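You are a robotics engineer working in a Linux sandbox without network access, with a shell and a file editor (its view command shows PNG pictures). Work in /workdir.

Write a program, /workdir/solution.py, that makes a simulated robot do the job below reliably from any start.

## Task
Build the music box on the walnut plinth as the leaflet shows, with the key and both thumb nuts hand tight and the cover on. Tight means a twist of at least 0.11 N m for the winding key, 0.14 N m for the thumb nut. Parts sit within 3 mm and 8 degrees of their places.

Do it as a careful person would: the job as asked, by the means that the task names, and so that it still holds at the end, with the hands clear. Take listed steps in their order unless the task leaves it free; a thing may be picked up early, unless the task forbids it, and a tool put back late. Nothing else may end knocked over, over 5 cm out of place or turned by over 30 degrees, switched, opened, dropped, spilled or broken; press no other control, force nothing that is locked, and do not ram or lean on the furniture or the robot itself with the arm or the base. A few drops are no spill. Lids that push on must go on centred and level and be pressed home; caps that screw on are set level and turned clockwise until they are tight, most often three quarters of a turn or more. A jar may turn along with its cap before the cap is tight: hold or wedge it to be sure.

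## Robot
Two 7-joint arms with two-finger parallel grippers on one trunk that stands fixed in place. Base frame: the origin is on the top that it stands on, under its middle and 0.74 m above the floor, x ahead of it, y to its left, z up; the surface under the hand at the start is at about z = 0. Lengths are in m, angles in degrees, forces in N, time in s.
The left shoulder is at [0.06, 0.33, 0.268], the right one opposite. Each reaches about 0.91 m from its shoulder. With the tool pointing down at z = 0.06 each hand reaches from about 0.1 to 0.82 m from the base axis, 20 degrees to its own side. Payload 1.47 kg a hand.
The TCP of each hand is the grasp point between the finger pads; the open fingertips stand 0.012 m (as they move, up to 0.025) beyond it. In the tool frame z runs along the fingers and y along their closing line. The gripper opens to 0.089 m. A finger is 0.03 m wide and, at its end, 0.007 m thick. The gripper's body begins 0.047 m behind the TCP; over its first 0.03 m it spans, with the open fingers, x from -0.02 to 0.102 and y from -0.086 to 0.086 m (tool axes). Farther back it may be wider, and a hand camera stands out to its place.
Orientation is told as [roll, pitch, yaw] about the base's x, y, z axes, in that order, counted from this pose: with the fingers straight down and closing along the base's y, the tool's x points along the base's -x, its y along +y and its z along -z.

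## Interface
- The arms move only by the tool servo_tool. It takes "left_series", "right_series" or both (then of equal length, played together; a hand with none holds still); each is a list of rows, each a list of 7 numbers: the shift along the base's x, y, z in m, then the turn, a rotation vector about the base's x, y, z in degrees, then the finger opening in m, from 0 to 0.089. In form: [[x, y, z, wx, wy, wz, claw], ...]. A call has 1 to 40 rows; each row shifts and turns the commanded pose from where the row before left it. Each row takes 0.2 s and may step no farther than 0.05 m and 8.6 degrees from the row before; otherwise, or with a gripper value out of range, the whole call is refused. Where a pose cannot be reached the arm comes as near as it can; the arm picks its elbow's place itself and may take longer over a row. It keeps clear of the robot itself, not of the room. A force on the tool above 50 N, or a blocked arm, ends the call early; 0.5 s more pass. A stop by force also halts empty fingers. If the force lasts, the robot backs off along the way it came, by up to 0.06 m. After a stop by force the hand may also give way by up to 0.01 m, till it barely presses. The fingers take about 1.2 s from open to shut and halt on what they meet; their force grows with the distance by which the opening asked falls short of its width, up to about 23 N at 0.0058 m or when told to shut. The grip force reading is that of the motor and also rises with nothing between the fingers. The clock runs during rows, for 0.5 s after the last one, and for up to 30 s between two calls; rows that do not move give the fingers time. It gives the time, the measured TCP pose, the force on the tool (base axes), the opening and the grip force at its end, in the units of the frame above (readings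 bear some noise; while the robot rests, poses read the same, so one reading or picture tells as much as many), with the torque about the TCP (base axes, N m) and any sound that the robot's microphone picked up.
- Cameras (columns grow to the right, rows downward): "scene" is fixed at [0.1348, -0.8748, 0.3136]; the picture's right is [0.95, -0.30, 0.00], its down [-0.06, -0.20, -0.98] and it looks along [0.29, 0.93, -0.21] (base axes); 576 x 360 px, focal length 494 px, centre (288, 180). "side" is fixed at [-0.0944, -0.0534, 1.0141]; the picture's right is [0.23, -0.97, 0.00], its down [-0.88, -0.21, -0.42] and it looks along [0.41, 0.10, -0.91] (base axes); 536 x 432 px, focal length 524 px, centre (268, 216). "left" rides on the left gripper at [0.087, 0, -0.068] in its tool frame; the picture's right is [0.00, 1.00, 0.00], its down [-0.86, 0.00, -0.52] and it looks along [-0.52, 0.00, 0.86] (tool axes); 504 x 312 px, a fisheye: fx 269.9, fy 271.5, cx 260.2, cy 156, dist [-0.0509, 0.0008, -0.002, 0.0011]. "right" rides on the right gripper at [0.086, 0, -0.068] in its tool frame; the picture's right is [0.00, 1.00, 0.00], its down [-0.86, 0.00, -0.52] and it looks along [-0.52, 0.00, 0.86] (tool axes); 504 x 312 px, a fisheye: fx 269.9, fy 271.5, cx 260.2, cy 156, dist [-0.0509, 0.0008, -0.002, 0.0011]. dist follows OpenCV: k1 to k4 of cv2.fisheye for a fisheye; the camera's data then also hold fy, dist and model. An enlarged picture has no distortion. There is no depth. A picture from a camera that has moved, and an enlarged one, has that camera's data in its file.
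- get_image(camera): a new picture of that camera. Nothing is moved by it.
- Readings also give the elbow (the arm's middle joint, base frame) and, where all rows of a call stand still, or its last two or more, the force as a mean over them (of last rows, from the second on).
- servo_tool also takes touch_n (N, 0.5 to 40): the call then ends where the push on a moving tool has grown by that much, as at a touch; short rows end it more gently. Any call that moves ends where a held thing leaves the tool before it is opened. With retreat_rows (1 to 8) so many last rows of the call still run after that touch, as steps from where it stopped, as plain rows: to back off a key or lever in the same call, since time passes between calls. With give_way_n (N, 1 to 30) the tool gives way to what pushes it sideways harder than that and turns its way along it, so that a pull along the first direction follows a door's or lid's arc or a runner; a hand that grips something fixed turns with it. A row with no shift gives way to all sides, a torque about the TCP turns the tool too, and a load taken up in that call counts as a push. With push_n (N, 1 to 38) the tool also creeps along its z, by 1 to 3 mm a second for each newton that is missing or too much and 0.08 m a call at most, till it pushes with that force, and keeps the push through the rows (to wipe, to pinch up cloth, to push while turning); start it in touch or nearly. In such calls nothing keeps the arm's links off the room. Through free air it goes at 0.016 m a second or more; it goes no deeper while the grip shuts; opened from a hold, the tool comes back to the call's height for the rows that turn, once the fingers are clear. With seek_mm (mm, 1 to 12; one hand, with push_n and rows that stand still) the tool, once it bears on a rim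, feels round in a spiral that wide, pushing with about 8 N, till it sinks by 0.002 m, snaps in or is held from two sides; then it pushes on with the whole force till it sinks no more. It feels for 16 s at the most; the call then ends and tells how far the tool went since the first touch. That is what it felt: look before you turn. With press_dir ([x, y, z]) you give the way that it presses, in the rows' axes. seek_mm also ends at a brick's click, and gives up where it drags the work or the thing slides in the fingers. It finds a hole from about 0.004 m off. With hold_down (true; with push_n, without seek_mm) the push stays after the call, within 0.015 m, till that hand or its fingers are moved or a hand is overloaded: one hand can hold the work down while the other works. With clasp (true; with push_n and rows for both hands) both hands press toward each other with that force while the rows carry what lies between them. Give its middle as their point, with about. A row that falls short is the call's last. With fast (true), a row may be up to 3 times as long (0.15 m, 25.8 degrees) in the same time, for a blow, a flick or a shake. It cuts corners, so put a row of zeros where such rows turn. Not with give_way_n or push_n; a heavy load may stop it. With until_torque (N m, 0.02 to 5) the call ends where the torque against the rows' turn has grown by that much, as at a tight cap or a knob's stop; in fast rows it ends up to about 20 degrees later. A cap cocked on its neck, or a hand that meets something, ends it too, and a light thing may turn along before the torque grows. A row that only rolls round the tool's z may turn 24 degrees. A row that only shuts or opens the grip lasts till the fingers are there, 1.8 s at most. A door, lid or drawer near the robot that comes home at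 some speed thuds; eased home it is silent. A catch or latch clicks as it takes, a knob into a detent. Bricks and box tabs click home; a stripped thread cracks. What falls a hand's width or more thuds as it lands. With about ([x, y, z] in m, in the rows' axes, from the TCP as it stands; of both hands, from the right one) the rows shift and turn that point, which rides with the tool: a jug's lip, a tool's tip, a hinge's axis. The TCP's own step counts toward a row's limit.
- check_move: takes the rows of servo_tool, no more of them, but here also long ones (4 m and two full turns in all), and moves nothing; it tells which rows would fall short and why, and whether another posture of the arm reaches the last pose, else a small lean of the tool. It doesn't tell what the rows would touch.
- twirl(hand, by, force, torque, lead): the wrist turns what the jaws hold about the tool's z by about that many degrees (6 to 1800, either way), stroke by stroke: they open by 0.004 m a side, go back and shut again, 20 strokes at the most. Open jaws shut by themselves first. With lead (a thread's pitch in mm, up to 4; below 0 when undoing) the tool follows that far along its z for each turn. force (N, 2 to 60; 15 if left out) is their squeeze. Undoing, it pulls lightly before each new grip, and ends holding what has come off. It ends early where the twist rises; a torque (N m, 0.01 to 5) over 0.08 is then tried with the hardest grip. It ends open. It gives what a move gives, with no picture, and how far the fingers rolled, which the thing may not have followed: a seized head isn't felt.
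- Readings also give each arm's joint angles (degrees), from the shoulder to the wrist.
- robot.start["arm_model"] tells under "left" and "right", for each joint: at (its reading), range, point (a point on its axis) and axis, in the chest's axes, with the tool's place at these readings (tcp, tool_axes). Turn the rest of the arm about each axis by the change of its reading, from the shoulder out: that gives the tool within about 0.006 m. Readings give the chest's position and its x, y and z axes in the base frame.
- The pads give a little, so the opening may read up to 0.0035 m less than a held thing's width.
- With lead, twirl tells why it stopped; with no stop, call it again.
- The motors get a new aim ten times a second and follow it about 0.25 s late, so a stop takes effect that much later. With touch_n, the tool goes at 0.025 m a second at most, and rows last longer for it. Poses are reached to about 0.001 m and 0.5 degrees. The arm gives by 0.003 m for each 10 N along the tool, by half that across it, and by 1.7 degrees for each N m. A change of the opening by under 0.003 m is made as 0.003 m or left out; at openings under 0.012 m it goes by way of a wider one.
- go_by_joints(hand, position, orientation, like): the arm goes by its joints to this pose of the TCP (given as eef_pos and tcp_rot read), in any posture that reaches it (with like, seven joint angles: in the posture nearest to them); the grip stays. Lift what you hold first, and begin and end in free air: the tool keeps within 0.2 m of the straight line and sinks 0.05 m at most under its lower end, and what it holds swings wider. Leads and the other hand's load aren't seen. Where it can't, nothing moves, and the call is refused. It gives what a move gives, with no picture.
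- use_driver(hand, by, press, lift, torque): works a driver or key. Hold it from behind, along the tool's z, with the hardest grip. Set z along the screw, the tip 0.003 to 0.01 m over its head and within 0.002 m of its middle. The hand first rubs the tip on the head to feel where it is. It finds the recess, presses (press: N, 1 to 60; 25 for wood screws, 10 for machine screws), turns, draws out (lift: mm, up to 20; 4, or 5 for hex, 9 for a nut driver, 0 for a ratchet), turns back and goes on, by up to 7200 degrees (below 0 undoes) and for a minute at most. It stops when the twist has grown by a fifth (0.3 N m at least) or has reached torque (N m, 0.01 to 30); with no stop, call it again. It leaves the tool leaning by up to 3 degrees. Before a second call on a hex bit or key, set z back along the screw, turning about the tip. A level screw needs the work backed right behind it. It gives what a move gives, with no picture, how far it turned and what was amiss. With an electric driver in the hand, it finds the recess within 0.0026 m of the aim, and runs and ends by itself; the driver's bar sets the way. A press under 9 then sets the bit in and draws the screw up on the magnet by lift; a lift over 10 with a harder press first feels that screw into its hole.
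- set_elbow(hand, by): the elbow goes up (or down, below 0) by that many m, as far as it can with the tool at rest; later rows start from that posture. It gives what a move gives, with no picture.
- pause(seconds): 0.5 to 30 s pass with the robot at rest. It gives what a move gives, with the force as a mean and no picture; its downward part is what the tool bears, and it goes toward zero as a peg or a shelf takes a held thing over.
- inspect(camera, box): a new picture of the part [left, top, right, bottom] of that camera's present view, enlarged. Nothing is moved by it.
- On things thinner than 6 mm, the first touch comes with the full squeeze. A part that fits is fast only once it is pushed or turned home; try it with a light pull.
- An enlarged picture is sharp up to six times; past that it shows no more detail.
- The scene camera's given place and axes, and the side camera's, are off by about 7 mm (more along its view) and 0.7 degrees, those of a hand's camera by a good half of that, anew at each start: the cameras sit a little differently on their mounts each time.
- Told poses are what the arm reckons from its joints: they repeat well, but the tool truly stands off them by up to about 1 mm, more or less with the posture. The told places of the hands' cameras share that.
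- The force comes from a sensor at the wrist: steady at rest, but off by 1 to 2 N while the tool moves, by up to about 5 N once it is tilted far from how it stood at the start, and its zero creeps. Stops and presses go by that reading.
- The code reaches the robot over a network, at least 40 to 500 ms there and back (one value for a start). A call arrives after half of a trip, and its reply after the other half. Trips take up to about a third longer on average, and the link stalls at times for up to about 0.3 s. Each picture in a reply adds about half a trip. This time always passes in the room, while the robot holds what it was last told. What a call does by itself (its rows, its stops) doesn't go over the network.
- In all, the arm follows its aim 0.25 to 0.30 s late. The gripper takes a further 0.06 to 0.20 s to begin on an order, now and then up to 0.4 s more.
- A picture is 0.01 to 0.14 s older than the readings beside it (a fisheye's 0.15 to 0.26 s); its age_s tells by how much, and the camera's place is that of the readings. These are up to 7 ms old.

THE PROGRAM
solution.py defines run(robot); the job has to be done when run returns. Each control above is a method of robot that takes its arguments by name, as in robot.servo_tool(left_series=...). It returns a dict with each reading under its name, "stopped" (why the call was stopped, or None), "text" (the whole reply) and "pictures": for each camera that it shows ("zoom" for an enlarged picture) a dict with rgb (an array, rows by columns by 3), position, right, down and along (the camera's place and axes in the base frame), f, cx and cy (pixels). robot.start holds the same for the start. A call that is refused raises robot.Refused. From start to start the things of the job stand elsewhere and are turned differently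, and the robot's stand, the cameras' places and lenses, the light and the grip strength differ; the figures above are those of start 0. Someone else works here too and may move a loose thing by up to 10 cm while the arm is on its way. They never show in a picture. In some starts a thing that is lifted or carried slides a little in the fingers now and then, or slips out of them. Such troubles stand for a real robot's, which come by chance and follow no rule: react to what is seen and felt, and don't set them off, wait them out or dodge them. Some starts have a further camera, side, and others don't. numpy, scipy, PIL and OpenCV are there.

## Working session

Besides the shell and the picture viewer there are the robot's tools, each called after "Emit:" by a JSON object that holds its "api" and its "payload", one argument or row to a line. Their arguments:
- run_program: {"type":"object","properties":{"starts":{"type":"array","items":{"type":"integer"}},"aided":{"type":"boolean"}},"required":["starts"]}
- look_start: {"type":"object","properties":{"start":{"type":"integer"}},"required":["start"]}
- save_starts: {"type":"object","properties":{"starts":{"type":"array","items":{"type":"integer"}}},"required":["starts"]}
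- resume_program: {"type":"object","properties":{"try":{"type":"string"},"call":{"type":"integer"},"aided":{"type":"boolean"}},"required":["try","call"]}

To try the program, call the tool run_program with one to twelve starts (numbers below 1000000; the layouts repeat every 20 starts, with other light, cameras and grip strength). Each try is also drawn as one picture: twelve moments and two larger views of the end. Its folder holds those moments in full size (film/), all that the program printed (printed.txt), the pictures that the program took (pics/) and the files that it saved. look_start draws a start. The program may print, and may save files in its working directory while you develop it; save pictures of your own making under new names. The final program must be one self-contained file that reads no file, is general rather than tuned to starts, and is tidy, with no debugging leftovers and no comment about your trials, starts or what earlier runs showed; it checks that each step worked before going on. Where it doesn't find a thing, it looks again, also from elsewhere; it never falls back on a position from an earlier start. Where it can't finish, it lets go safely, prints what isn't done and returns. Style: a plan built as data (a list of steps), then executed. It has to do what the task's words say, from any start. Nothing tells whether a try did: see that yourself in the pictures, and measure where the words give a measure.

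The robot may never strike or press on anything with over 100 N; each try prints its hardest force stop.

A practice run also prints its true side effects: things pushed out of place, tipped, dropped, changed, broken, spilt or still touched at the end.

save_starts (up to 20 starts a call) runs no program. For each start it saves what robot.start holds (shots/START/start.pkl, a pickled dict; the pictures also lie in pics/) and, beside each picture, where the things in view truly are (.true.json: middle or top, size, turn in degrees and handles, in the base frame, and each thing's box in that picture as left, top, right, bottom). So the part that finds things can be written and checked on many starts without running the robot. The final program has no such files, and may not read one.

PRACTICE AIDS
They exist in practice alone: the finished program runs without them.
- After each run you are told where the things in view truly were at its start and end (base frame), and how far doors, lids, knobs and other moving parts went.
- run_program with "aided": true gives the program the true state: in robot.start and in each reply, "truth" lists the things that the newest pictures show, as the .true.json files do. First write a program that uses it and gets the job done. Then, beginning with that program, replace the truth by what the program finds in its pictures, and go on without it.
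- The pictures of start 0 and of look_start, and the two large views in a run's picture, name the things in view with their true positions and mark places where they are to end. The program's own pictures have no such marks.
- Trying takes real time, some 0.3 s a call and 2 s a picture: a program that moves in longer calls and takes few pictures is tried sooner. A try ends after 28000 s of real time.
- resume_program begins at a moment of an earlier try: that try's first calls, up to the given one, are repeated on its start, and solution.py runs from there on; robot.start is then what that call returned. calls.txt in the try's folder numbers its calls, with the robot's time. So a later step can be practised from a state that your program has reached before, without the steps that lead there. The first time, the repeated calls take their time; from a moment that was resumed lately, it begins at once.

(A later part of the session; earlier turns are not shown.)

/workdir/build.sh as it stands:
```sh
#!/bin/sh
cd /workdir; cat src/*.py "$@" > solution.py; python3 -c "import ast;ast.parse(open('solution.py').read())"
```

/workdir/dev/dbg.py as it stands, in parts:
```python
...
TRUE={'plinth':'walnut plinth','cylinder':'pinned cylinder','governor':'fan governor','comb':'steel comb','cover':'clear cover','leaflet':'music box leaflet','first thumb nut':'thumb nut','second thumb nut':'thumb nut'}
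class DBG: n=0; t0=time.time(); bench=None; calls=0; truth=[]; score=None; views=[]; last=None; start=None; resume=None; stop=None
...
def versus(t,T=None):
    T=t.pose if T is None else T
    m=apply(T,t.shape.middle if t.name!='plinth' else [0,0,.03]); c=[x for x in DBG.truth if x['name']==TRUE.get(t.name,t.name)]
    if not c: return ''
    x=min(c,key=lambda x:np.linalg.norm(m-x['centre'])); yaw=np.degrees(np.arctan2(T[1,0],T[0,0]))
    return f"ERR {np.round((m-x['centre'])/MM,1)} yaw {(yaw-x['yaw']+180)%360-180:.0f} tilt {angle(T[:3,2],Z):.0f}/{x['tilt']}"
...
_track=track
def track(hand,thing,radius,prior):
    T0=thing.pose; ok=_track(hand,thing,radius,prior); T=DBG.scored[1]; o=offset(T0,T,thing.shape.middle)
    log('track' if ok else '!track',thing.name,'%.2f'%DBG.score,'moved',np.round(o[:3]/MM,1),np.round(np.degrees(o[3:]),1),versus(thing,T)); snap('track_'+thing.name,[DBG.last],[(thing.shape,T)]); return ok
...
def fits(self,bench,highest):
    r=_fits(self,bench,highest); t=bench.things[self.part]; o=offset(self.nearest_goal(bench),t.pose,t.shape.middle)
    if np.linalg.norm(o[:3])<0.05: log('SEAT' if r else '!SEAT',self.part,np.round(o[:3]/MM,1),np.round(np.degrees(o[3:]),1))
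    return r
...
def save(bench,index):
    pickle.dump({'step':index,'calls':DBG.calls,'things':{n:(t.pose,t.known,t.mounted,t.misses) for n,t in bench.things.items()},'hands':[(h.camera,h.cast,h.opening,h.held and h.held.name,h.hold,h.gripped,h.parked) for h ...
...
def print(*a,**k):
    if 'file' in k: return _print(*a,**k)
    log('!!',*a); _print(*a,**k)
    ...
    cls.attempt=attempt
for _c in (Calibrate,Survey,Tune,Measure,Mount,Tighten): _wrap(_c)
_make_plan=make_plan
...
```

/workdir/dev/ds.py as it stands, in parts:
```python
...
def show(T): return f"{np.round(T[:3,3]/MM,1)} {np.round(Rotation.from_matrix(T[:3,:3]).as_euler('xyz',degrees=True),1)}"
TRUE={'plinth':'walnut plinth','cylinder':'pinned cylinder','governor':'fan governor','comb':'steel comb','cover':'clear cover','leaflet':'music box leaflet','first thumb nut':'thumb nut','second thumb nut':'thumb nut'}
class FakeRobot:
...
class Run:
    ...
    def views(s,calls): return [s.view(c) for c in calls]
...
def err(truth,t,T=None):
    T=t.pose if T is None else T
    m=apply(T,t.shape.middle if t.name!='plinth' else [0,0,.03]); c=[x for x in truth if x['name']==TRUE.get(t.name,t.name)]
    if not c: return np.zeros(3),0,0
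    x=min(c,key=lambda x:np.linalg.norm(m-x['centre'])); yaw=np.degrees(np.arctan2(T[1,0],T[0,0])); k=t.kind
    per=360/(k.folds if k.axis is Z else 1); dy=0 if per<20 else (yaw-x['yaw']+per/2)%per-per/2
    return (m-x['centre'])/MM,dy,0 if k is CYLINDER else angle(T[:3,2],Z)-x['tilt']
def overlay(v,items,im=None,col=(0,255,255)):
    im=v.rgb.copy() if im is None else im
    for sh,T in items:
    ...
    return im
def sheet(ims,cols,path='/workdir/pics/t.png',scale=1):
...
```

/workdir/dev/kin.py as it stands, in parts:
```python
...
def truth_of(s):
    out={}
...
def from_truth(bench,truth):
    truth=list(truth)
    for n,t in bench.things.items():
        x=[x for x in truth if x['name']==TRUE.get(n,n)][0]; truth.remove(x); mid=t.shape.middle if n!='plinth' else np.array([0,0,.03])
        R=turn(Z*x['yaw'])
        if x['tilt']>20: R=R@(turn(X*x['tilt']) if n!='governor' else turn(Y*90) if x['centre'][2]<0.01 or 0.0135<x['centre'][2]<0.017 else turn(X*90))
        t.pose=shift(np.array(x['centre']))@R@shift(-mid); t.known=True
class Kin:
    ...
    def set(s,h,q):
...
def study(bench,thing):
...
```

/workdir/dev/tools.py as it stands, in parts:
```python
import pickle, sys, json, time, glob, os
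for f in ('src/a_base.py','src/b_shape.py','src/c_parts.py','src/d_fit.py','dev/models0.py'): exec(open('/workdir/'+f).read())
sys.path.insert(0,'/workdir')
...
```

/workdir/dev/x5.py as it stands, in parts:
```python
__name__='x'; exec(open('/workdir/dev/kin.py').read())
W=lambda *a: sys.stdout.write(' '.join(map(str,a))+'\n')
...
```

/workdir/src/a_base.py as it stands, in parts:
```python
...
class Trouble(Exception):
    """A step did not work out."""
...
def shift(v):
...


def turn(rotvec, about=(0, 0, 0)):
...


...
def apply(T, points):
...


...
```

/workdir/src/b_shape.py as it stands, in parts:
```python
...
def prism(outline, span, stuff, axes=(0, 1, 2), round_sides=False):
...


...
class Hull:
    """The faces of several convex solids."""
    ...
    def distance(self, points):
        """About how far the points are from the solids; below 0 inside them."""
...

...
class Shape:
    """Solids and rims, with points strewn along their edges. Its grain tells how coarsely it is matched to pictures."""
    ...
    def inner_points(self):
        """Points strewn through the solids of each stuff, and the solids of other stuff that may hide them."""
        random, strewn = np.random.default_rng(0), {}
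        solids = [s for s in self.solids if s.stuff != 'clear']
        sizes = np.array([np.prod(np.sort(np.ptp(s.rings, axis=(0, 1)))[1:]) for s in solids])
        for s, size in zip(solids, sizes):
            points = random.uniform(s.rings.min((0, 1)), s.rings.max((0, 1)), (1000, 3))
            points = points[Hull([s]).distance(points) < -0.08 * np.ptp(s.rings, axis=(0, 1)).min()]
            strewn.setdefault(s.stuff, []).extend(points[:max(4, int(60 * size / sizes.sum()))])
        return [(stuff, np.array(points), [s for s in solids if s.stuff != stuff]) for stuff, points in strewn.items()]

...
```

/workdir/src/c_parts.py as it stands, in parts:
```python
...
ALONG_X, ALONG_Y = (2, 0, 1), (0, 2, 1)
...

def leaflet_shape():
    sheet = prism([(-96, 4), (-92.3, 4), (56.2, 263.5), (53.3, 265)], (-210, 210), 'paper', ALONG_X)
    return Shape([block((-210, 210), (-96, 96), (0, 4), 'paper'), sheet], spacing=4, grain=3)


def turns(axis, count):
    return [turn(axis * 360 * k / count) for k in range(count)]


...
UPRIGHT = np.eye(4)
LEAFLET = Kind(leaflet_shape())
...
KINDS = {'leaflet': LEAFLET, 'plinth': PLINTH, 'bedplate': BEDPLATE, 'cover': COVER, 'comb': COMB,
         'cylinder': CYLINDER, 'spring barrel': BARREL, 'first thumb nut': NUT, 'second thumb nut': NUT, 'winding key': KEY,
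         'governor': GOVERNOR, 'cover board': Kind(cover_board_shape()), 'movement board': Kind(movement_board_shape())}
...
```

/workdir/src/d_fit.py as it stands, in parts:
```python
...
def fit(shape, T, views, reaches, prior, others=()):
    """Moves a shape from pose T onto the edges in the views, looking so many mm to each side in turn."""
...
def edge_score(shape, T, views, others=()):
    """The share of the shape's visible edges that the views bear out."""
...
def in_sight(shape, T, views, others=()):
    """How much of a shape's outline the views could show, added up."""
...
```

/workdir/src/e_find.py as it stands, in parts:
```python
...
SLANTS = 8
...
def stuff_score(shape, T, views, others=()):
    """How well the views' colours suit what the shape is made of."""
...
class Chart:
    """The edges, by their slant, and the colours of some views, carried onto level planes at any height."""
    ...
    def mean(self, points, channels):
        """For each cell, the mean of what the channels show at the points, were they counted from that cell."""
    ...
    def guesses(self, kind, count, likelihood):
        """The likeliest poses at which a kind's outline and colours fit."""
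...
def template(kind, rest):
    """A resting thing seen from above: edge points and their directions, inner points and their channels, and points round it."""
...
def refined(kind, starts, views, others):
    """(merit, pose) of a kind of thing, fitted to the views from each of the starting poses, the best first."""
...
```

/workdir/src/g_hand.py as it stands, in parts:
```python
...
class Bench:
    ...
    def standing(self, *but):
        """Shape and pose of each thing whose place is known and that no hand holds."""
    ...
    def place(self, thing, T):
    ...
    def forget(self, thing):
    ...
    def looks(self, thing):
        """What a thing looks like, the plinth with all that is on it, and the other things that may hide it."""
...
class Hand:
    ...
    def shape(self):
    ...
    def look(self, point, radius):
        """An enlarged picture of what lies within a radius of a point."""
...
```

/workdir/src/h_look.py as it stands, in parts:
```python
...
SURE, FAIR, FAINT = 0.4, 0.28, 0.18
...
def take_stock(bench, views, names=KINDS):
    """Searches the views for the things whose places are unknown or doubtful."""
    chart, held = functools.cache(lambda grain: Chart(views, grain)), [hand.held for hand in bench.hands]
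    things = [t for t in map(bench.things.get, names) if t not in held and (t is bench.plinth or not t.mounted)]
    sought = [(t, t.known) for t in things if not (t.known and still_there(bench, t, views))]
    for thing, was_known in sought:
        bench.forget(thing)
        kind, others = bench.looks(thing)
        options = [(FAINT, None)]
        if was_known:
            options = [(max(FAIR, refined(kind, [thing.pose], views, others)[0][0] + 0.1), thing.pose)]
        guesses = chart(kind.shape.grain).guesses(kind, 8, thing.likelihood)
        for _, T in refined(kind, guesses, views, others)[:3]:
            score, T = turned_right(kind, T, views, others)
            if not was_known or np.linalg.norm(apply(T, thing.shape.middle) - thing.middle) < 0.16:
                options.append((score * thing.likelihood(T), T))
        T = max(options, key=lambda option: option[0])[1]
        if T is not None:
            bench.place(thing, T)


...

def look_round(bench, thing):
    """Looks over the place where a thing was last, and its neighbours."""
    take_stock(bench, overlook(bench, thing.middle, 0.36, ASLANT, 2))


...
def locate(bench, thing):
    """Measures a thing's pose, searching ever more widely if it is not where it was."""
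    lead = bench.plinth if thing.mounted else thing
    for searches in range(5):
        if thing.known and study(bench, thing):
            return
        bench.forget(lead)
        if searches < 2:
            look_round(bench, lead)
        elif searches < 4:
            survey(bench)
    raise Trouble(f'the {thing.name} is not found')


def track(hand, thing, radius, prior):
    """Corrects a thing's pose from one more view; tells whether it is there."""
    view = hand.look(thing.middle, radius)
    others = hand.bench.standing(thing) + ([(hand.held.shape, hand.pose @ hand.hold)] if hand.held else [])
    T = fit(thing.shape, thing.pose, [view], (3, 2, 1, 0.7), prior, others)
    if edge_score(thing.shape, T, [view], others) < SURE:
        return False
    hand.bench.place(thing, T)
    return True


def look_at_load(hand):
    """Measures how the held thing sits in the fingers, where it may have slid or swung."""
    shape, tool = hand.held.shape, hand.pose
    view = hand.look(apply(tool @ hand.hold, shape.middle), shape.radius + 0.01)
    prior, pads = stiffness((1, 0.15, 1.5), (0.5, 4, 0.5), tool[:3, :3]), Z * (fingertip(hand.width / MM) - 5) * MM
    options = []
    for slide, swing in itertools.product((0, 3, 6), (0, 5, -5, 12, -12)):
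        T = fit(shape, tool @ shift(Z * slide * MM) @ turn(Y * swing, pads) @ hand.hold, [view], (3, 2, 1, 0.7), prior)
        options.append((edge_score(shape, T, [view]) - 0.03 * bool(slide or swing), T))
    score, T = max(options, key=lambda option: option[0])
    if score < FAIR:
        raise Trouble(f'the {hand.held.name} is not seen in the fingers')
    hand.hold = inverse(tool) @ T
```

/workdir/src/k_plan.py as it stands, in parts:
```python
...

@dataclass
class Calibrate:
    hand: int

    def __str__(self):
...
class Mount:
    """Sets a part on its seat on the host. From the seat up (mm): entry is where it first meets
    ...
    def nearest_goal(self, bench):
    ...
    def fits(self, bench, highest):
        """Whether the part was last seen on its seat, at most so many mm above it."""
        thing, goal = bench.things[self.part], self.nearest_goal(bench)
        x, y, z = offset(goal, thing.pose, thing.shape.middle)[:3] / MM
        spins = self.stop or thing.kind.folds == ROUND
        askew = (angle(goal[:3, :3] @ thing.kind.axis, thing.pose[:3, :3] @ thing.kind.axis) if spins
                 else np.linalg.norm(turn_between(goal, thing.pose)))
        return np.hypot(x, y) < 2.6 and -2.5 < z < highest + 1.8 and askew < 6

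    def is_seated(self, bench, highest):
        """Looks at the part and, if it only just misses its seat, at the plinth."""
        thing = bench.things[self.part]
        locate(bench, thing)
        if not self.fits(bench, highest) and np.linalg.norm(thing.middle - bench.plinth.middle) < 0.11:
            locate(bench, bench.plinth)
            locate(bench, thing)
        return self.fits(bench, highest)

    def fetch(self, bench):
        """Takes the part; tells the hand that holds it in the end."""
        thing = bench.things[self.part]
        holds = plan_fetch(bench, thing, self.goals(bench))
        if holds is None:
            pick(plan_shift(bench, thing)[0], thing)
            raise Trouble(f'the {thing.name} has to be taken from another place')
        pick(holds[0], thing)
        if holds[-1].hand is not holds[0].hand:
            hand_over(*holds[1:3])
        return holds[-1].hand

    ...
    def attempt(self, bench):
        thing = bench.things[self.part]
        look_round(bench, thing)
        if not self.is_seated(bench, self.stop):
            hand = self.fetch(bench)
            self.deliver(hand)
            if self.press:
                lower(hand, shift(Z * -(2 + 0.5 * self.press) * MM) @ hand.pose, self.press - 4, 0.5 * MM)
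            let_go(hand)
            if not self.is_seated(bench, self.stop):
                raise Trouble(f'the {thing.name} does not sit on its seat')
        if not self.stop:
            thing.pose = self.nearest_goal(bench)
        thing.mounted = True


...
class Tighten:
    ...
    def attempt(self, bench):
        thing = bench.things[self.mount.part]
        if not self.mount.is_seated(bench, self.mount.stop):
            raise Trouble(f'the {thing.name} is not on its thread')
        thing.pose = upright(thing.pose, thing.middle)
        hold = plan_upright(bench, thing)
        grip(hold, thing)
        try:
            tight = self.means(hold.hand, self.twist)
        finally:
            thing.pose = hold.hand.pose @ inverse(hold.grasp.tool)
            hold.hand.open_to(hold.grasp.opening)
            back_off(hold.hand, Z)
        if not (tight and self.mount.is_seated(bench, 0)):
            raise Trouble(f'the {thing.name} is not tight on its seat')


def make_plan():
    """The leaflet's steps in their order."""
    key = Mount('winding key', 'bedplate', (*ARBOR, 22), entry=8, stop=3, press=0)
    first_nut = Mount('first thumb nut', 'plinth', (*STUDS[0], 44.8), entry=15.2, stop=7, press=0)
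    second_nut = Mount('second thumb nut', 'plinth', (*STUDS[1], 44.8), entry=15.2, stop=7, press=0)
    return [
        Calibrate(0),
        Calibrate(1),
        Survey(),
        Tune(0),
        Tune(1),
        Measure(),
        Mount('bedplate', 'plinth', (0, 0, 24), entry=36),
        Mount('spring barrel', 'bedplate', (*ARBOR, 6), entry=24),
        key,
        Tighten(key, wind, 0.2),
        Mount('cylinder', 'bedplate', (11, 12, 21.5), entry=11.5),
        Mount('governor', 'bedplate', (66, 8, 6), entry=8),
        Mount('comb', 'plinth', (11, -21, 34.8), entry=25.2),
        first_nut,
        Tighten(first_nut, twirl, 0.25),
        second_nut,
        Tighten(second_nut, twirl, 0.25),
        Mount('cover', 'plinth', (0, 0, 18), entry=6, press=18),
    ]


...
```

View /workdir/runs/030_start100/f0011_stock0.jpg

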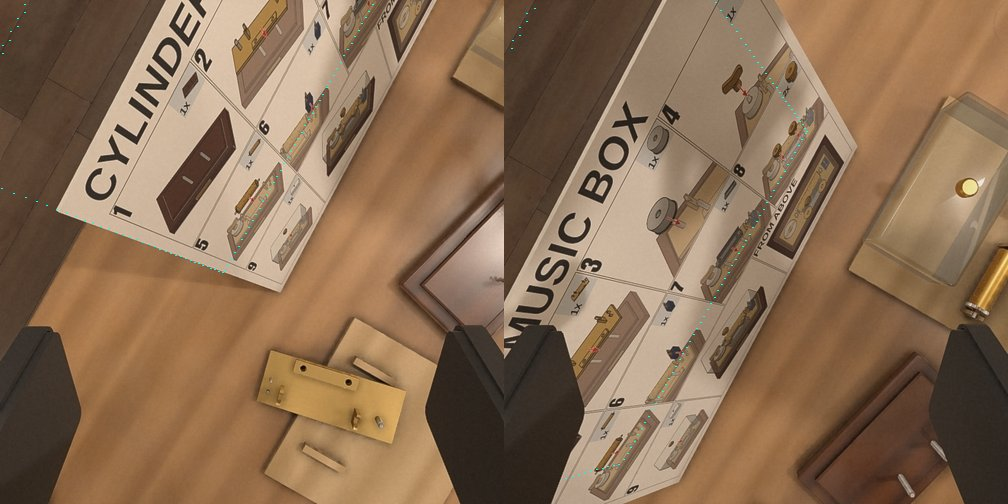

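```bash
cd /workdir && python3 - <<'E'
p='src/h_look.py'; s=open(p).read()
s=s.replace('''    shape, tool = hand.held.shape, hand.pose
    view = hand.look(apply(tool @ hand.hold, shape.middle), shape.radius + 0.01)
''','''    shape = hand.held.shape
    view = hand.look(apply(hand.pose @ hand.hold, shape.middle), shape.radius + 0.01)
    tool = hand.pose
''')
a=s.index("def track("); b=s.index("def look_at_load")
s=s[:a]+'''def track(hand, thing, radius, prior):
    """Corrects a thing's pose from one more view; tells whether it is there."""
    bench, view = hand.bench, hand.look(thing.middle, radius)
    load = [(hand.held.shape, hand.pose @ hand.hold)] if hand.held else []
    T = fit(thing.shape, thing.pose, [view], (3, 2, 1, 0.7), prior, bench.standing(thing) + load)
    kind, others = bench.looks(thing)
    if edge_score(kind.shape, T, [view], others + load) < FAIR + 0.04:
        return False
    bench.place(thing, T)
    return True


'''+s[b:]
open(p,'w').write(s)
E
cat src/d_fit.py | sed -n '1,191p'; cat dev/s6.py
```

```text
# ---------------------------------------------------------------------------
# Pictures, and fitting shapes to their edges
# ---------------------------------------------------------------------------

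class View:
    """An undistorted picture, the camera's pose and colour cast, and the things (shape, pose) that block its sight."""

    def __init__(self, picture, camera, cast, blockers):
        self.rgb, self.f = picture['rgb'], picture['f']
        self.centre = np.array([picture['cx'], picture['cy']]) - 0.5
        self.size = np.array(self.rgb.shape[1::-1])
        self.camera, self.blockers = camera, list(blockers)
        r, g, b = cv2.split(np.log(self.rgb.astype(np.float32) + 12))
        self.tones = cv2.merge([0.3 * r + 0.55 * g + 0.15 * b, 1.6 * (r - g), 1.1 * (g - b)]) - np.float32(cast)
        self.blurred = {}

    @property
    def eye(self):
        return self.camera[:3, 3]

    def project(self, points):
        c = (points - self.eye) @ self.camera[:3, :3]
        depth = np.maximum(c[..., 2], 1e-3)
        return self.centre + self.f * c[..., :2] / depth[..., None], depth

    def rays(self, uv):
        c = (np.asarray(uv, float) - self.centre) / self.f
        return np.concatenate([c, np.ones_like(c[..., :1])], -1) @ self.camera[:3, :3].T

    def on_level(self, uv, z):
        rays = self.rays(uv)
        return self.eye + rays * ((z - self.eye[2]) / np.minimum(rays[..., 2:], -1e-3))

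    def inside(self, uv, margin=3):
        return ((uv > margin) & (uv < self.size - 1 - margin)).all(-1)

    def unblocked(self, points, others=()):
        free = np.ones(len(points), bool)
        for shape, T in itertools.chain(self.blockers, others):
            if free.any():
                back = inverse(T)
                free[free] = ~shape.opaque.hides(apply(back, points[free]), apply(back, self.eye), 0.3 * MM)
        return free

    def smooth(self, sigma):
        sigma = round(2 * sigma) / 2
        if sigma not in self.blurred:
            self.blurred[sigma] = cv2.GaussianBlur(self.tones, (0, 0), sigma)
        return self.blurred[sigma]


def sample(image, uv):
    return cv2.remap(image, uv.astype(np.float32), None, cv2.INTER_LINEAR, borderMode=cv2.BORDER_REPLICATE)


class Edges:
    """The picture's edges found across each visible edge point of a shape, within reach (m) of it."""

    def __init__(self, view, shape, T, reach, others=(), most=500):
        index = shape.visible(apply(inverse(T), view.eye))
        inside = view.inside(view.project(apply(T, shape.points[index]))[0])
        index = index[inside][::1 + inside.sum() // most]
        unblocked = view.unblocked(apply(T, shape.points[index]), others)
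        self.share = inside.mean() * unblocked.mean() if len(index) else 0.0
        index = index[unblocked]
        points = apply(T, shape.points[index])
        uv, depth = view.project(points)
        along = view.project(points + 1e-4 * shape.tangents[index] @ T[:3, :3].T)[0] - uv
        foreshortened = np.linalg.norm(along, axis=1) * depth / (1e-4 * view.f)
        self.view, self.index, self.points, self.uv = view, index, points, uv
        self.weights = shape.weights[index] * np.minimum(1, foreshortened)
        along = unit(along)
        self.across = along[:, ::-1] * (1, -1)
        self.pixel = depth / view.f
        if not len(index):
            self.offsets = self.strength = np.zeros((0, 1))
            self.gradient, self.step = np.zeros((0, 3)), 1
            return
        c = (uv - view.centre) / view.f
        self.gradient = np.column_stack([self.across, -(self.across * c).sum(1)]) @ view.camera[:3, :3].T
        self.step = step = max(1.0, reach / np.median(self.pixel) / 9)
        half = int(np.clip(reach / np.median(self.pixel) / step, 4, 9)) + 2
        ticks = np.arange(-half, half + 1) * step
        line = uv[:, None] + ticks[:, None] * self.across[:, None]
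        image = view.smooth(max(1.0, 0.7 * step))
        left, mid, right = (sample(image, line + s * step * along[:, None]) for s in (-1.5, 0, 1.5))
        profile = (left + mid + right) / 3
        rise = np.linalg.norm(profile[:, 2:] - profile[:, :-2], axis=-1)
        aslant = np.linalg.norm(right - left, axis=-1)[:, 2:-2] / 1.5
        before, here, after = rise[:, :-2], rise[:, 1:-1], rise[:, 2:]
        peak = (here > before) & (here >= after) & view.inside(line[:, 2:-2], 1)
        nudge = 0.5 * (before - after) / np.minimum(before - 2 * here + after, -1e-9)
        self.offsets = (ticks[2:-2] + step * np.where(peak, nudge, 0)) * self.pixel[:, None]
        self.strength = peak * here ** 2 / (here ** 2 + 0.05 ** 2) * np.exp(-(aslant / (0.45 * here + 1e-6)) ** 2)

    def jacobian(self, about):
        """How the points move across their edges with a shift and a turn (rad) about a point."""
        return np.hstack([self.gradient, np.cross(self.points - about, self.gradient)])

    def match(self, moved, sigma):
        """The likeliest offset of each edge, once the points have moved so far, and the trust in it."""
        sigma = np.maximum(sigma, 0.6 * self.pixel)[:, None]
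        w = self.strength * np.exp(-0.5 * ((self.offsets - moved[:, None]) / sigma) ** 2)
        total = w.sum(1)
        return (w * self.offsets).sum(1) / (total + 1e-9), self.weights * total / (total + 0.25)

    def support(self, grain):
        sigma = grain * np.maximum(0.3 * MM, 0.8 * self.pixel)[:, None]
        return (self.strength * np.exp(-0.5 * (self.offsets / sigma) ** 2)).max(1)


def twist(step, about):
    return shift(step[:3]) @ turn(np.degrees(step[3:]), about)


def stiffness(shifts, turns, axes=np.eye(3)):
    """A prior on a pose from its spreads (mm, degrees) along and about the given axes."""
    spread = np.concatenate([np.broadcast_to(shifts, 3) * MM, np.radians(np.broadcast_to(turns, 3))])
    rotate = np.kron(np.eye(2), axes)
    return rotate @ np.diag(spread ** -2.0) @ rotate.T


EDGE_NOISE = 0.8 * MM


def best_step(found, jacobians, prior, drift, reach):
    """The change of some unknowns that brings the edge points nearest to the edges found."""
    step = np.zeros(len(prior))
    for sigma in reach * np.array([0.6, 0.5, 0.4, 0.3, 0.25, 0.2, 0.2]):
        H, g = prior.copy(), -prior @ drift
        for edges, J in zip(found, jacobians):
            target, trust = edges.match(J @ step, sigma)
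            trust = trust / EDGE_NOISE ** 2
            H += J.T @ (J * trust[:, None])
            g += J.T @ (target * trust)
        step = np.linalg.solve(H, g)
    return step


def fit(shape, T, views, reaches, prior, others=()):
    """Moves a shape from pose T onto the edges in the views, looking so many mm to each side in turn."""
    anchor = T
    for reach in np.array(reaches) * MM * shape.grain:
        about = apply(T, shape.middle)
        found = [Edges(view, shape, T, reach, others) for view in views]
        step = best_step(found, [edges.jacobian(about) for edges in found], prior, offset(anchor, T, shape.middle), reach)
        T = twist(step, about) @ T
    return T


def fit_camera(sights, others):
    """Moves a camera on its mount, and some shapes, until all its views agree; tells the move in the camera's axes.

    A sight is a shape, its pose, the prior on that and the views that show it."""
    shapes, poses, priors, views = map(list, zip(*sights))
    prior, moved = linalg.block_diag(stiffness(3, 0.5), *priors), np.eye(4)
    for reach in np.array((6, 4, 3, 2, 1.5, 1, 1)) * MM:
        found, jacobians, middles = [], [], [apply(T, shape.middle) for shape, T in zip(shapes, poses)]
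        for k, (shape, T) in enumerate(zip(shapes, poses)):
            for view in views[k]:
                found.append(Edges(view, shape, T, reach, [other for other in others if other[0] is not shape]))
                J = np.zeros((len(found[-1].points), len(prior)))
                J[:, :6] = -found[-1].jacobian(view.eye) @ np.kron(np.eye(2), view.camera[:3, :3])
                J[:, 6 * k + 6:6 * k + 12] = found[-1].jacobian(middles[k])
                jacobians.append(J)
        drift = np.pad(offset(np.eye(4), moved, np.zeros(3)), (0, len(prior) - 6))
        steps = best_step(found, jacobians, prior, drift, reach).reshape(-1, 6)
        poses = [twist(step, middle) @ T for step, middle, T in zip(steps[1:], middles, poses)]
        moved = moved @ twist(steps[0], np.zeros(3))
        for view in set().union(*views):
            view.camera = view.camera @ twist(steps[0], np.zeros(3))
    return moved


def edge_score(shape, T, views, others=()):
    """The share of the shape's visible edges that the views bear out."""
    found = [Edges(v, shape, T, 0.9 * MM * shape.grain ** 2, others) for v in views]
    total = sum(e.weights.sum() for e in found)
    return sum(e.support(shape.grain) @ e.weights for e in found) / (total + 5)


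def in_sight(shape, T, views, others=()):
    """How much of a shape's outline the views could show, added up."""
    return sum(Edges(v, shape, T, MM, others, 100).share for v in views)


def offset(A, B, point):
    """The shift of a point of a thing, and the thing's turn (rad), from pose A to pose B."""
    return np.concatenate([apply(B, point) - apply(A, point), np.radians(turn_between(A, B))])
exec(open('/workdir/dev/ds.py').read())
for s in map(int,sys.argv[1:]):
    r=Run(f'029_start{s}'); b=r.bench(); calls=r.sets[0][2]; V=r.views(calls); t0=time.time()
    truth=r.meta[calls[-1]]['truth']
    take_stock(b,V); out=[]
    def report(tag,V,truth):
        out=[]
        for n,t in b.things.items():
            d,dy,dt=err(truth,t)
            if not t.known: out.append(f'{n} MISSING')
            elif np.linalg.norm(d[:2])>(8 if n=='leaflet' else 4) or abs(d[2])>9 or abs(dy)>6 : out.append(f'{n} {np.round(d)} yaw {dy:.0f} m {merit(t.shape,t.pose,V,b.standing(t)):.2f}')
        if out or tag=='survey': print(s,tag,'%.0fs'%(time.time()-t0),np.array([merit(t.shape,t.pose,V,b.standing(t)) for t in b.things.values()]),out,flush=True)
    report('survey',V,truth)
    for t,n,c in r.sets[1:]:
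        if 0: V=r.views(c); take_stock(b,V); report('round '+n,V,r.meta[c[-1]]['truth'])
    print(s,'total %.0fs'%(time.time()-t0))
```

```bash
cd /workdir && sed -i 's/< FAIR + 0.04:/< FAIR:/' src/h_look.py && cat > dev/x10.py <<'E'
exec(open('/workdir/dev/ds.py').read())
for pat in sys.argv[1:]:
    r=Run(pat); b=r.bench(); t=b.things['leaflet']
    C=[c for c in sorted(r.meta) if r.meta[c]['camera'][2,3]>0.44][:2]; V=r.views(C); x=[x for x in r.truth if x['name']=='music box leaflet'][0]
    T0=shift((*x['centre'][:2],0))@turn(Z*x['yaw']); oth=b.standing(t)
    m,T=refined(LEAFLET,[T0],V,oth)[0]
    G=Chart(V,3).guesses(LEAFLET,8,t.likelihood); R=refined(LEAFLET,G,V,oth)
    f=lambda T: '%.0f'%np.linalg.norm(err(r.truth,t,T)[0][:2])
    print(pat,C,'true %.2f e%.2f s%.2f'%(m,edge_score(t.shape,T,V,oth),stuff_score(t.shape,T,V,oth)),f(T),'guesses',[f(g) for g in G],'refined',[(round(float(a),2),f(g)) for a,g in R[:4]],flush=True)
E
OMP_NUM_THREADS=1 python3 dev/x10.py 030_start100 030_start101 030_start104 030_start111; ls runs | tail -22 | tr '\n' ' '
```

```text
030_start100 [8, 11] true 0.65 e0.82 s0.72 1 guesses ['80', '69', '83', '92', '113', '103', '117', '150'] refined [(0.36, '62'), (0.26, '115'), (0.26, '115'), (0.24, '74')]
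030_start101 [8, 11] true 0.68 e0.81 s0.78 1 guesses ['107', '62', '73', '74', '195', '127', '124', '110'] refined [(0.36, '107'), (0.23, '137'), (0.22, '57'), (0.19, '62')]
030_start104 [8, 11] true 0.62 e0.75 s0.76 3 guesses ['63', '75', '189', '103', '207', '202', '179', '202'] refined [(0.28, '51'), (0.26, '212'), (0.25, '212'), (0.23, '55')]
030_start111 [8, 11] true 0.72 e0.89 s0.74 1 guesses ['105', '51', '69', '141', '99', '5', '52', '65'] refined [(0.72, '1'), (0.56, '110'), (0.51, '108'), (0.49, '39')]
026_start15 027_start15 028_start100 028_start101 029_start100 029_start101 029_start102 029_start103 029_start104 029_start105 029_start106 029_start108 029_start111 029_start113 029_start116 029_start119 030_start100 030_start101 030_start104 030_start111 031_start100 031_start101 
```

```bash
cd /workdir && cat > dev/x11.py <<'E'
exec(open('/workdir/dev/ds.py').read())
ims=[]
for pat in sys.argv[1:]:
    r=Run(pat); b=r.bench(); t=b.things['leaflet']
    C=[c for c in sorted(r.meta) if r.meta[c]['camera'][2,3]>0.44][:2]; V=r.views(C); x=[x for x in r.truth if x['name']=='music box leaflet'][0]
    T0=shift((*x['centre'][:2],0))@turn(Z*x['yaw']); ch=Chart(V,3); points,tangents,body,stuffs,halo=template(LEAFLET,UPRIGHT)
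    G=ch.guesses(LEAFLET,8,t.likelihood)
    for T in [T0]+G[:2]:
        yaw=np.degrees(np.arctan2(T[1,0],T[0,0])); R=turn(Z*yaw); i,j=np.round((T[:2,3]-ch.low)/ch.cell).astype(int)
        slants=np.round((np.arctan2(tangents[:,1],tangents[:,0])+np.radians(yaw+90))*SLANTS/np.pi).astype(int)
        print(pat,show(T),'edge %.2f body %.2f halo %.2f seen %.2f'%(ch.mean(apply(R,points),slants%SLANTS)[i-1:i+2,j-1:j+2].max(),ch.mean(apply(R,body),stuffs)[i,j],ch.mean(apply(R,halo),[stuffs[0]]*16)[i,j],in_sight(t.shape,T,V)))
    ims+=[overlay(v,[(t.shape,T0)],col=(255,0,0)) for v in V]
print(np.round(points[::6]*1e3))
sheet(ims,4,scale=0.7)
E
OMP_NUM_THREADS=1 python3 dev/x11.py 030_start100 030_start101 030_start104 030_start111
```

```text
030_start100 [608. -69.   0.] [  0.   0. -88.] edge 0.14 body 0.70 halo 0.59 seen 0.83
030_start100 [676.1 -27.7   0. ] [  0.    0.  -88.1] edge 0.21 body 0.86 halo 0.40 seen 0.73
030_start100 [676.1 -57.7   0. ] [  0.    0.  -88.1] edge 0.20 body 0.84 halo 0.51 seen 0.72
030_start101 [596. -73.   0.] [  0.   0. -86.] edge 0.19 body 0.80 halo 0.56 seen 0.86
030_start101 [587.2  33.8   0. ] [  0.    0.  -85.5] edge 0.20 body 0.70 halo 0.45 seen 0.89
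030_start101 [653.2 -50.2   0. ] [  0.    0.  -82.9] edge 0.16 body 0.89 halo 0.47 seen 0.77
030_start104 [587. 108.   0.] [  0.   0. -86.] edge 0.20 body 0.67 halo 0.54 seen 1.07
030_start104 [648.2  93.4   0. ] [  0.    0.  -85.5] edge 0.15 body 0.90 halo 0.27 seen 0.75
030_start104 [642.2 159.4   0. ] [  0.    0.  -85.5] edge 0.16 body 0.77 halo 0.40 seen 0.78
030_start111 [ 542. -144.    0.] [  0.   0. -90.] edge 0.42 body 0.64 halo 0.41 seen 1.24
030_start111 [545.5 -38.6   0. ] [  0.    0.  -90.6] edge 0.36 body 0.67 halo 0.27 seen 0.98
030_start111 [ 539.5 -194.6    0. ] [  0.    0.  -90.6] edge 0.32 body 0.87 halo 0.37 seen 1.20
[[ 210.   66.    4.]
 [ 144.   96.    4.]
 [  44.   96.    4.]
 [ -52.   96.    4.]
 [-152.   96.    4.]
 [-210.   42.  246.]
 [ 210.   -3.  166.]
 [-156.   56.  264.]
 [ -60.   56.  264.]
 [  40.   56.  264.]
 [ 136.   56.  264.]
 [-184.   53.  265.]
 [ -84.   53.  265.]
 [  12.   53.  265.]
 [ 112.   53.  265.]]
```

View /workdir/pics/t.png

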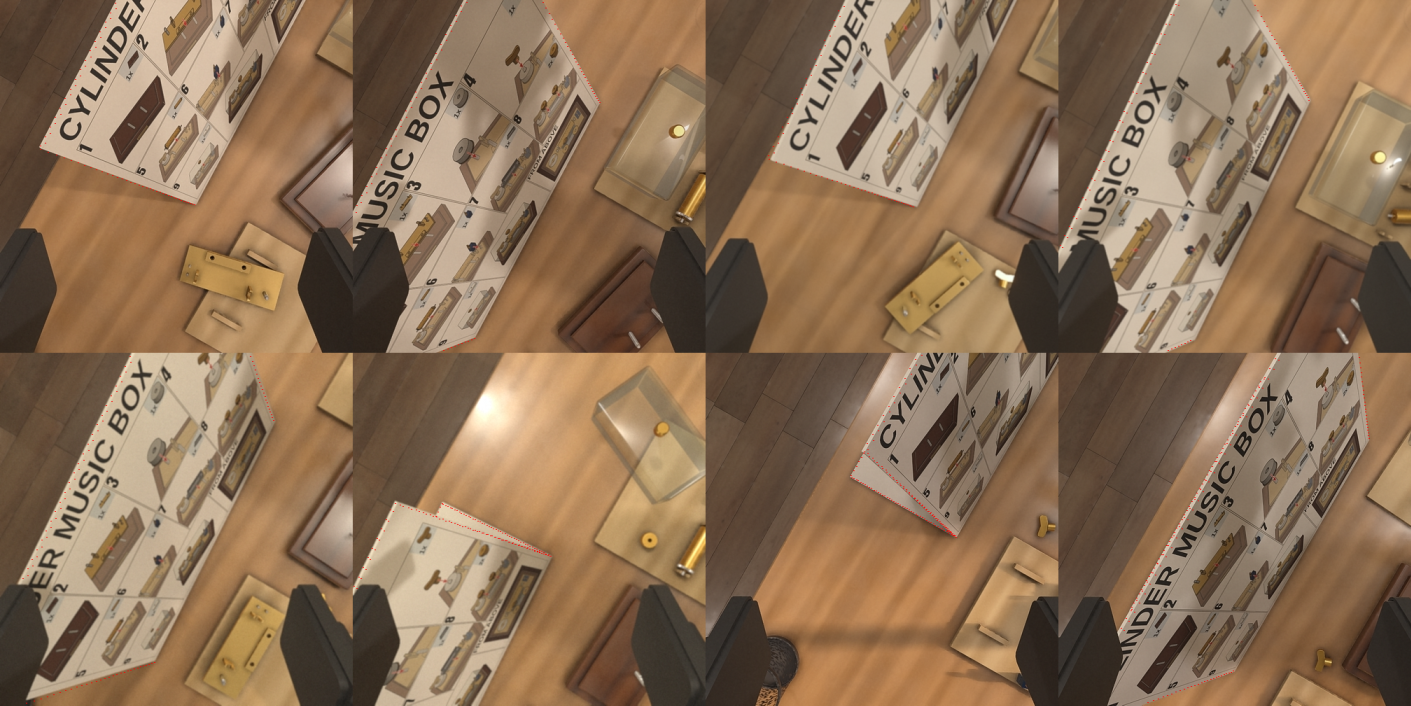

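```bash
cd /workdir && python3 - <<'E'
p='src/c_parts.py'; s=open(p).read()
a=s.index("def leaflet_shape"); b=s.index("def turns(")
s=s[:a]+'''def leaflet_shape():
    return Shape([prism([(-96, 4), (-92.3, 4), (56.2, 263.5), (53.3, 265)], (-210, 210), 'paper', ALONG_X)], spacing=4, grain=3)


'''+s[b:]
open(p,'w').write(s)
p='dev/ds.py'; s=open(p).read()
s=s.replace("m=apply(T,t.shape.middle if t.name!='plinth' else [0,0,.03])","m=apply(T,{'plinth':[0,0,.03],'leaflet':[0,0,.1325]}.get(t.name,t.shape.middle))")
open(p,'w').write(s)
p='dev/dbg.py'; s=open(p).read()
s=s.replace("m=apply(T,t.shape.middle if t.name!='plinth' else [0,0,.03])","m=apply(T,{'plinth':[0,0,.03],'leaflet':[0,0,.1325]}.get(t.name,t.shape.middle))")
open(p,'w').write(s)
p='dev/kin.py'; s=open(p).read()
s=s.replace("mid=t.shape.middle if n!='plinth' else np.array([0,0,.03])","mid=np.array({'plinth':[0,0,.03],'leaflet':[0,0,.1325]}.get(n,t.shape.middle))")
open(p,'w').write(s)
E
OMP_NUM_THREADS=1 python3 dev/x10.py 030_start100 030_start101 030_start104 030_start111 029_start102 029_start103 029_start105 029_start106 029_start108 029_start113 029_start116 029_start119 2>&1 | cut -c1-220
```

```text
Traceback (most recent call last):
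  File "/workdir/dev/x10.py", line 6, in <module>
    m,T=refined(LEAFLET,[T0],V,oth)[0]
        ~~~~~~~^^^^^^^^^^^^^^^^^^^^
  File "<string>", line 147, in refined
  File "<string>", line 126, in merit
  File "<string>", line 49, in apply
ValueError: matmul: Input operand 1 has a mismatch in its core dimension 0, with gufunc signature (n?,k),(k,m?)->(n?,m?) (size 3 is different from 0)
```

```bash
cd /workdir && python3 - <<'E'
p='src/b_shape.py'; s=open(p).read()
s=s.replace('''(1000, 3))
            points = points[Hull([s]).distance(points) < -0.08 * np.ptp(s.rings, axis=(0, 1)).min()]
            strewn.setdefault(s.stuff, []).extend(points[:max(4, int(60 * size / sizes.sum()))])''','''(4000, 3))
            depth = -Hull([s]).distance(points)
            strewn.setdefault(s.stuff, []).extend(points[depth > 0.16 * depth.max()][:max(4, int(60 * size / sizes.sum()))])''')
open(p,'w').write(s)
E
OMP_NUM_THREADS=1 python3 dev/x10.py 030_start100 030_start101 030_start104 030_start111 029_start102 029_start103 029_start105 029_start106 029_start108 029_start113 029_start116 029_start119 2>&1 | cut -c1-220
```

```text
030_start100 [8, 11] true 0.68 e0.87 s0.71 1 guesses ['2', '31', '67', '71', '47', '133', '181', '211'] refined [(0.68, '1'), (0.56, '11'), (0.52, '36'), (0.51, '112')]
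030_start101 [8, 11] true 0.58 e0.74 s0.72 2 guesses ['3', '35', '61', '37', '83', '134', '182', '212'] refined [(0.58, '2'), (0.48, '12'), (0.45, '112'), (0.42, '31')]
030_start104 [8, 11] true 0.57 e0.77 s0.66 2 guesses ['9', '10', '75', '129', '70', '171', '166', '237'] refined [(0.57, '2'), (0.57, '2'), (0.44, '159'), (0.41, '67')]
030_start111 [8, 11] true 0.63 e0.83 s0.68 1 guesses ['22', '4', '27', '81', '52', '63', '177', '123'] refined [(0.63, '1'), (0.63, '1'), (0.54, '8'), (0.51, '110')]
029_start102 [8, 11] true 0.63 e0.87 s0.63 1 guesses ['71', '35', '1', '61', '127', '161', '209', '169'] refined [(0.63, '1'), (0.54, '25'), (0.47, '78'), (0.46, '108')]
029_start103 [8, 11] true 0.59 e0.78 s0.68 2 guesses ['6', '90', '42', '162', '132', '149', '149', '160'] refined [(0.59, '2'), (0.52, '113'), (0.51, '8'), (0.42, '105')]
029_start105 [8, 11] true 0.70 e0.91 s0.69 0 guesses ['2', '30', '84', '102', '67', '120', '103', '121'] refined [(0.7, '0'), (0.55, '25'), (0.54, '110'), (0.53, '110')]
029_start106 [8, 11] true 0.69 e0.88 s0.71 1 guesses ['3', '100', '33', '69', '208', '21', '256', '141'] refined [(0.69, '1'), (0.59, '9'), (0.47, '106'), (0.45, '82')]
029_start108 [8, 11] true 0.57 e0.74 s0.70 2 guesses ['3', '33', '69', '33', '87', '136', '105', '117'] refined [(0.57, '2'), (0.46, '24'), (0.41, '72'), (0.41, '107')]
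029_start113 [8, 11] true 0.60 e0.76 s0.71 1 guesses ['30', '12', '30', '66', '120', '108', '78', '174'] refined [(0.6, '1'), (0.6, '1'), (0.49, '110'), (0.46, '24')]
029_start116 [8, 11] true 0.68 e0.88 s0.69 1 guesses ['4', '39', '33', '69', '69', '93', '135', '117'] refined [(0.68, '1'), (0.57, '23'), (0.51, '109'), (0.5, '83')]
029_start119 [8, 11] true 0.61 e0.77 s0.72 1 guesses ['4', '76', '74', '130', '134', '116', '154', '226'] refined [(0.61, '1'), (0.53, '112'), (0.53, '112'), (0.43, '76')]
```

```bash
cd /workdir && cat > dev/x8.py <<'E'
exec(open('/workdir/dev/x5.py').read())
known=set(TRUE.values())|set(KINDS)
far=[]
for n in range(20):
    T=truth_of(n); print(n,[(x['name'],np.round(np.array(x['centre'])*1e3).astype(int).tolist(),np.round(np.array(x['size'])*1e3).astype(int).tolist()) for x in T if x['name'] not in known])
    far+=[(x['centre'][0],x['centre'][1],x['name']) for x in T if x['name'] in known and 'leaflet' not in x['name']]
print(sorted(far)[-6:],sorted(far)[:3],sorted(far,key=lambda f:f[1])[:3],sorted(far,key=lambda f:f[1])[-3:])
E
OMP_NUM_THREADS=1 python3 dev/x8.py
python3 - <<'E'
from PIL import Image
W=Image.new('RGB',(576*2,360*2))
for k,n in enumerate((4,11,13,17)): W.paste(Image.open(f'/workdir/shots/{n}/pics/000_scene.png'),(k%2*576,k//2*360))
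W.save('/workdir/pics/t.png')
E
```

```text
0 [('pen pot', [650, 480, 49], [80, 80, 98])]
1 []
2 []
3 [('tape measure', [550, -620, 33], [72, 32, 67]), ('pen pot', [550, 380, 49], [80, 80, 98])]
4 []
5 []
6 [('tape measure', [600, -620, 33], [72, 32, 67])]
7 [('pen pot', [650, 430, 49], [80, 80, 98])]
8 []
9 [('tape measure', [600, -570, 33], [72, 32, 67])]
10 [('tape measure', [600, -620, 33], [72, 32, 67])]
11 [('tape measure', [600, -620, 33], [72, 32, 67])]
12 [('tape measure', [650, -470, 33], [72, 32, 67])]
13 [('pen pot', [650, 580, 49], [80, 80, 98])]
14 []
15 [('pen pot', [650, 480, 49], [80, 80, 98])]
16 [('pen pot', [600, 480, 49], [80, 80, 98])]
17 []
18 [('pen pot', [650, 380, 49], [80, 80, 98])]
19 [('tape measure', [600, -620, 33], [72, 32, 67])]
[(0.425, -0.362, 'clear cover'), (0.427, -0.3, 'clear cover'), (0.441, -0.338, 'clear cover'), (0.469, -0.329, 'clear cover'), (0.475, -0.348, 'clear cover'), (0.476, -0.24, 'clear cover')] [(0.04, 0.098, 'fan governor'), (0.099, 0.175, 'fan governor'), (0.108, 0.213, 'spring barrel')] [(0.366, -0.468, 'clear cover'), (0.375, -0.463, 'clear cover'), (0.396, -0.462, 'clear cover')] [(0.21, 0.359, 'fan governor'), (0.403, 0.36, 'bedplate'), (0.244, 0.388, 'spring barrel')]
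```

View /workdir/pics/t.png

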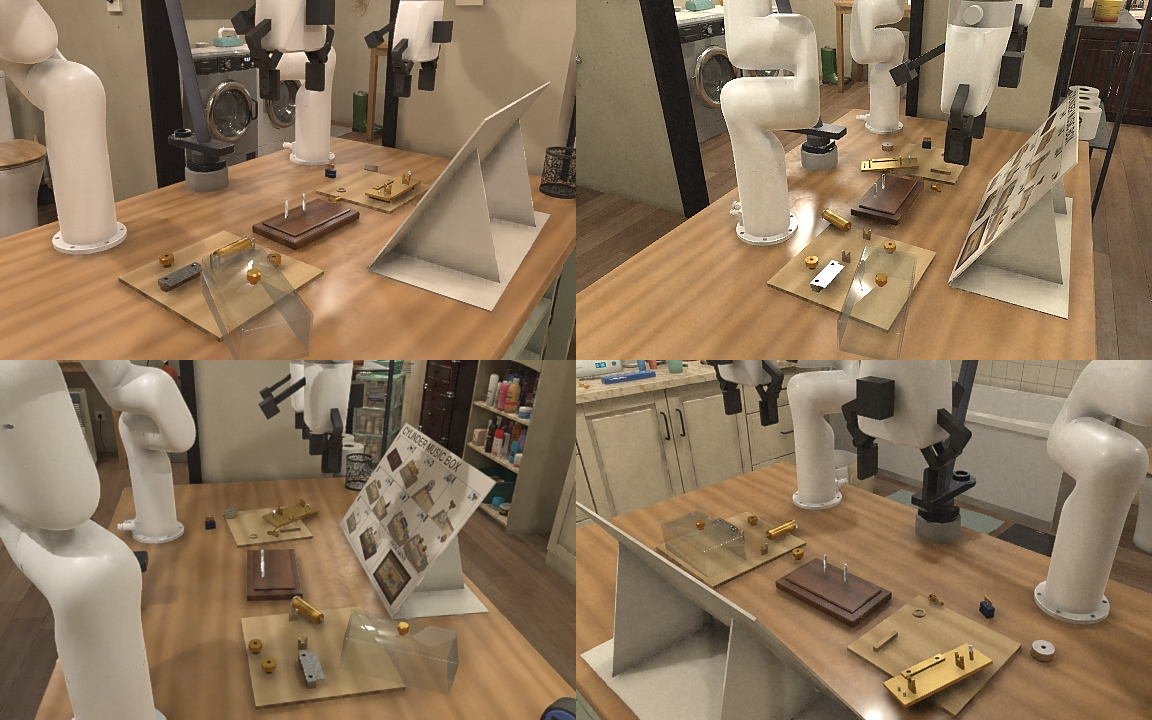

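```bash
cd /workdir && python3 - <<'E'
p='src/h_look.py'; s=open(p).read()
s=s.replace('''    lead = bench.plinth if thing.mounted else thing
    for searches in range(5):''','''    for searches in range(5):''').replace("        bench.forget(lead)\n","        bench.forget(thing)\n").replace("look_round(bench, lead)","look_round(bench, thing)")
open(p,'w').write(s)
p='src/k_plan.py'; s=open(p).read()
s=s.replace("np.hypot(x, y) < 2.6 and","np.hypot(x, y) < 3.2 and")
a=s.index("    def is_seated("); b=s.index("    def fetch(")
s=s[:a]+'''    def is_seated(self, bench, highest):
        """Looks for the part, and at the plinth too where that may have moved."""
        thing = bench.things[self.part]
        if thing.mounted and not (thing.known and study(bench, thing)):
            locate(bench, bench.plinth)
            thing.mounted = False
        if not thing.mounted:
            locate(bench, thing)
        if not self.fits(bench, highest) and np.linalg.norm(thing.middle - bench.plinth.middle) < 0.11:
            thing.mounted = False
            locate(bench, bench.plinth)
            locate(bench, thing)
        thing.mounted = self.fits(bench, highest)
        if thing.mounted and not self.stop:
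            thing.pose = self.nearest_goal(bench)
        return thing.mounted

'''+s[b:]
s=s.replace('''                raise Trouble(f'the {thing.name} does not sit on its seat')
        if not self.stop:
            thing.pose = self.nearest_goal(bench)
        thing.mounted = True
''','''                raise Trouble(f'the {thing.name} does not sit on its seat')
''')
s=s.replace('''        if not self.mount.is_seated(bench, self.mount.stop):
            raise Trouble(f'the {thing.name} is not on its thread')
''','''        self.mount.ensure(bench)
''')
s=s.replace('''

@dataclass
class Tighten:''','''
    def ensure(self, bench):
        if not self.is_seated(bench, self.stop):
            self.attempt(bench)


@dataclass
class Recheck:
    """Makes sure that a part that nothing holds down is still on its seat."""
    mount: Mount

    def __str__(self):
        return f'checking the {self.mount.part}'

    def attempt(self, bench):
        self.mount.ensure(bench)


@dataclass
class Tighten:''')
s=s.replace('''    first_nut = Mount(''','''    cylinder = Mount('cylinder', 'bedplate', (11, 12, 21.5), entry=11.5)
    governor = Mount('governor', 'bedplate', (66, 8, 6), entry=8)
    first_nut = Mount(''',1)
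s=s.replace('''        Mount('cylinder', 'bedplate', (11, 12, 21.5), entry=11.5),
        Mount('governor', 'bedplate', (66, 8, 6), entry=8),
''','''        cylinder,
        governor,
''')
s=s.replace('''        Mount('cover',''','''        Recheck(cylinder),
        Recheck(governor),
        Mount('cover',''')
open(p,'w').write(s)
p='dev/dbg.py'; s=open(p).read()
s=s.replace("(Calibrate,Survey,Tune,Measure,Mount,Tighten)","(Calibrate,Survey,Tune,Measure,Mount,Tighten,Recheck)")
s=s.replace("T0=thing.pose; ok=_track(hand,thing,radius,prior); T=DBG.scored[1]","T0=thing.pose; ok=_track(hand,thing,radius,prior); T=DBG.scored[1]")
open(p,'w').write(s)
E
OMP_NUM_THREADS=1 timeout 570 python3 dev/kin.py 1 16; ./build.sh dev/dbg.py
```

```text
1 78s bedp:l0l0(0s) barr:l23l22(28s) key:r7l0*(11s) cyli:r0r0(1s) gove:l8l8(3s) comb:r0r0(0s) nut:r8r8(4s) nut:r8r8(4s) cove:r0r0(0s)
16 171s bedp:l0l0(0s) barr:r0r0(55s) key:r0l0*(12s) cyli:l0l0(14s) gove:NONE(8s) gove:r0l0*(18s) comb:r0r0(2s) nut:r8r8(5s) nut:r23r23(14s) cove:r0r0(0s)
     While mounting the governor: the governor has to be taken from another place.
```

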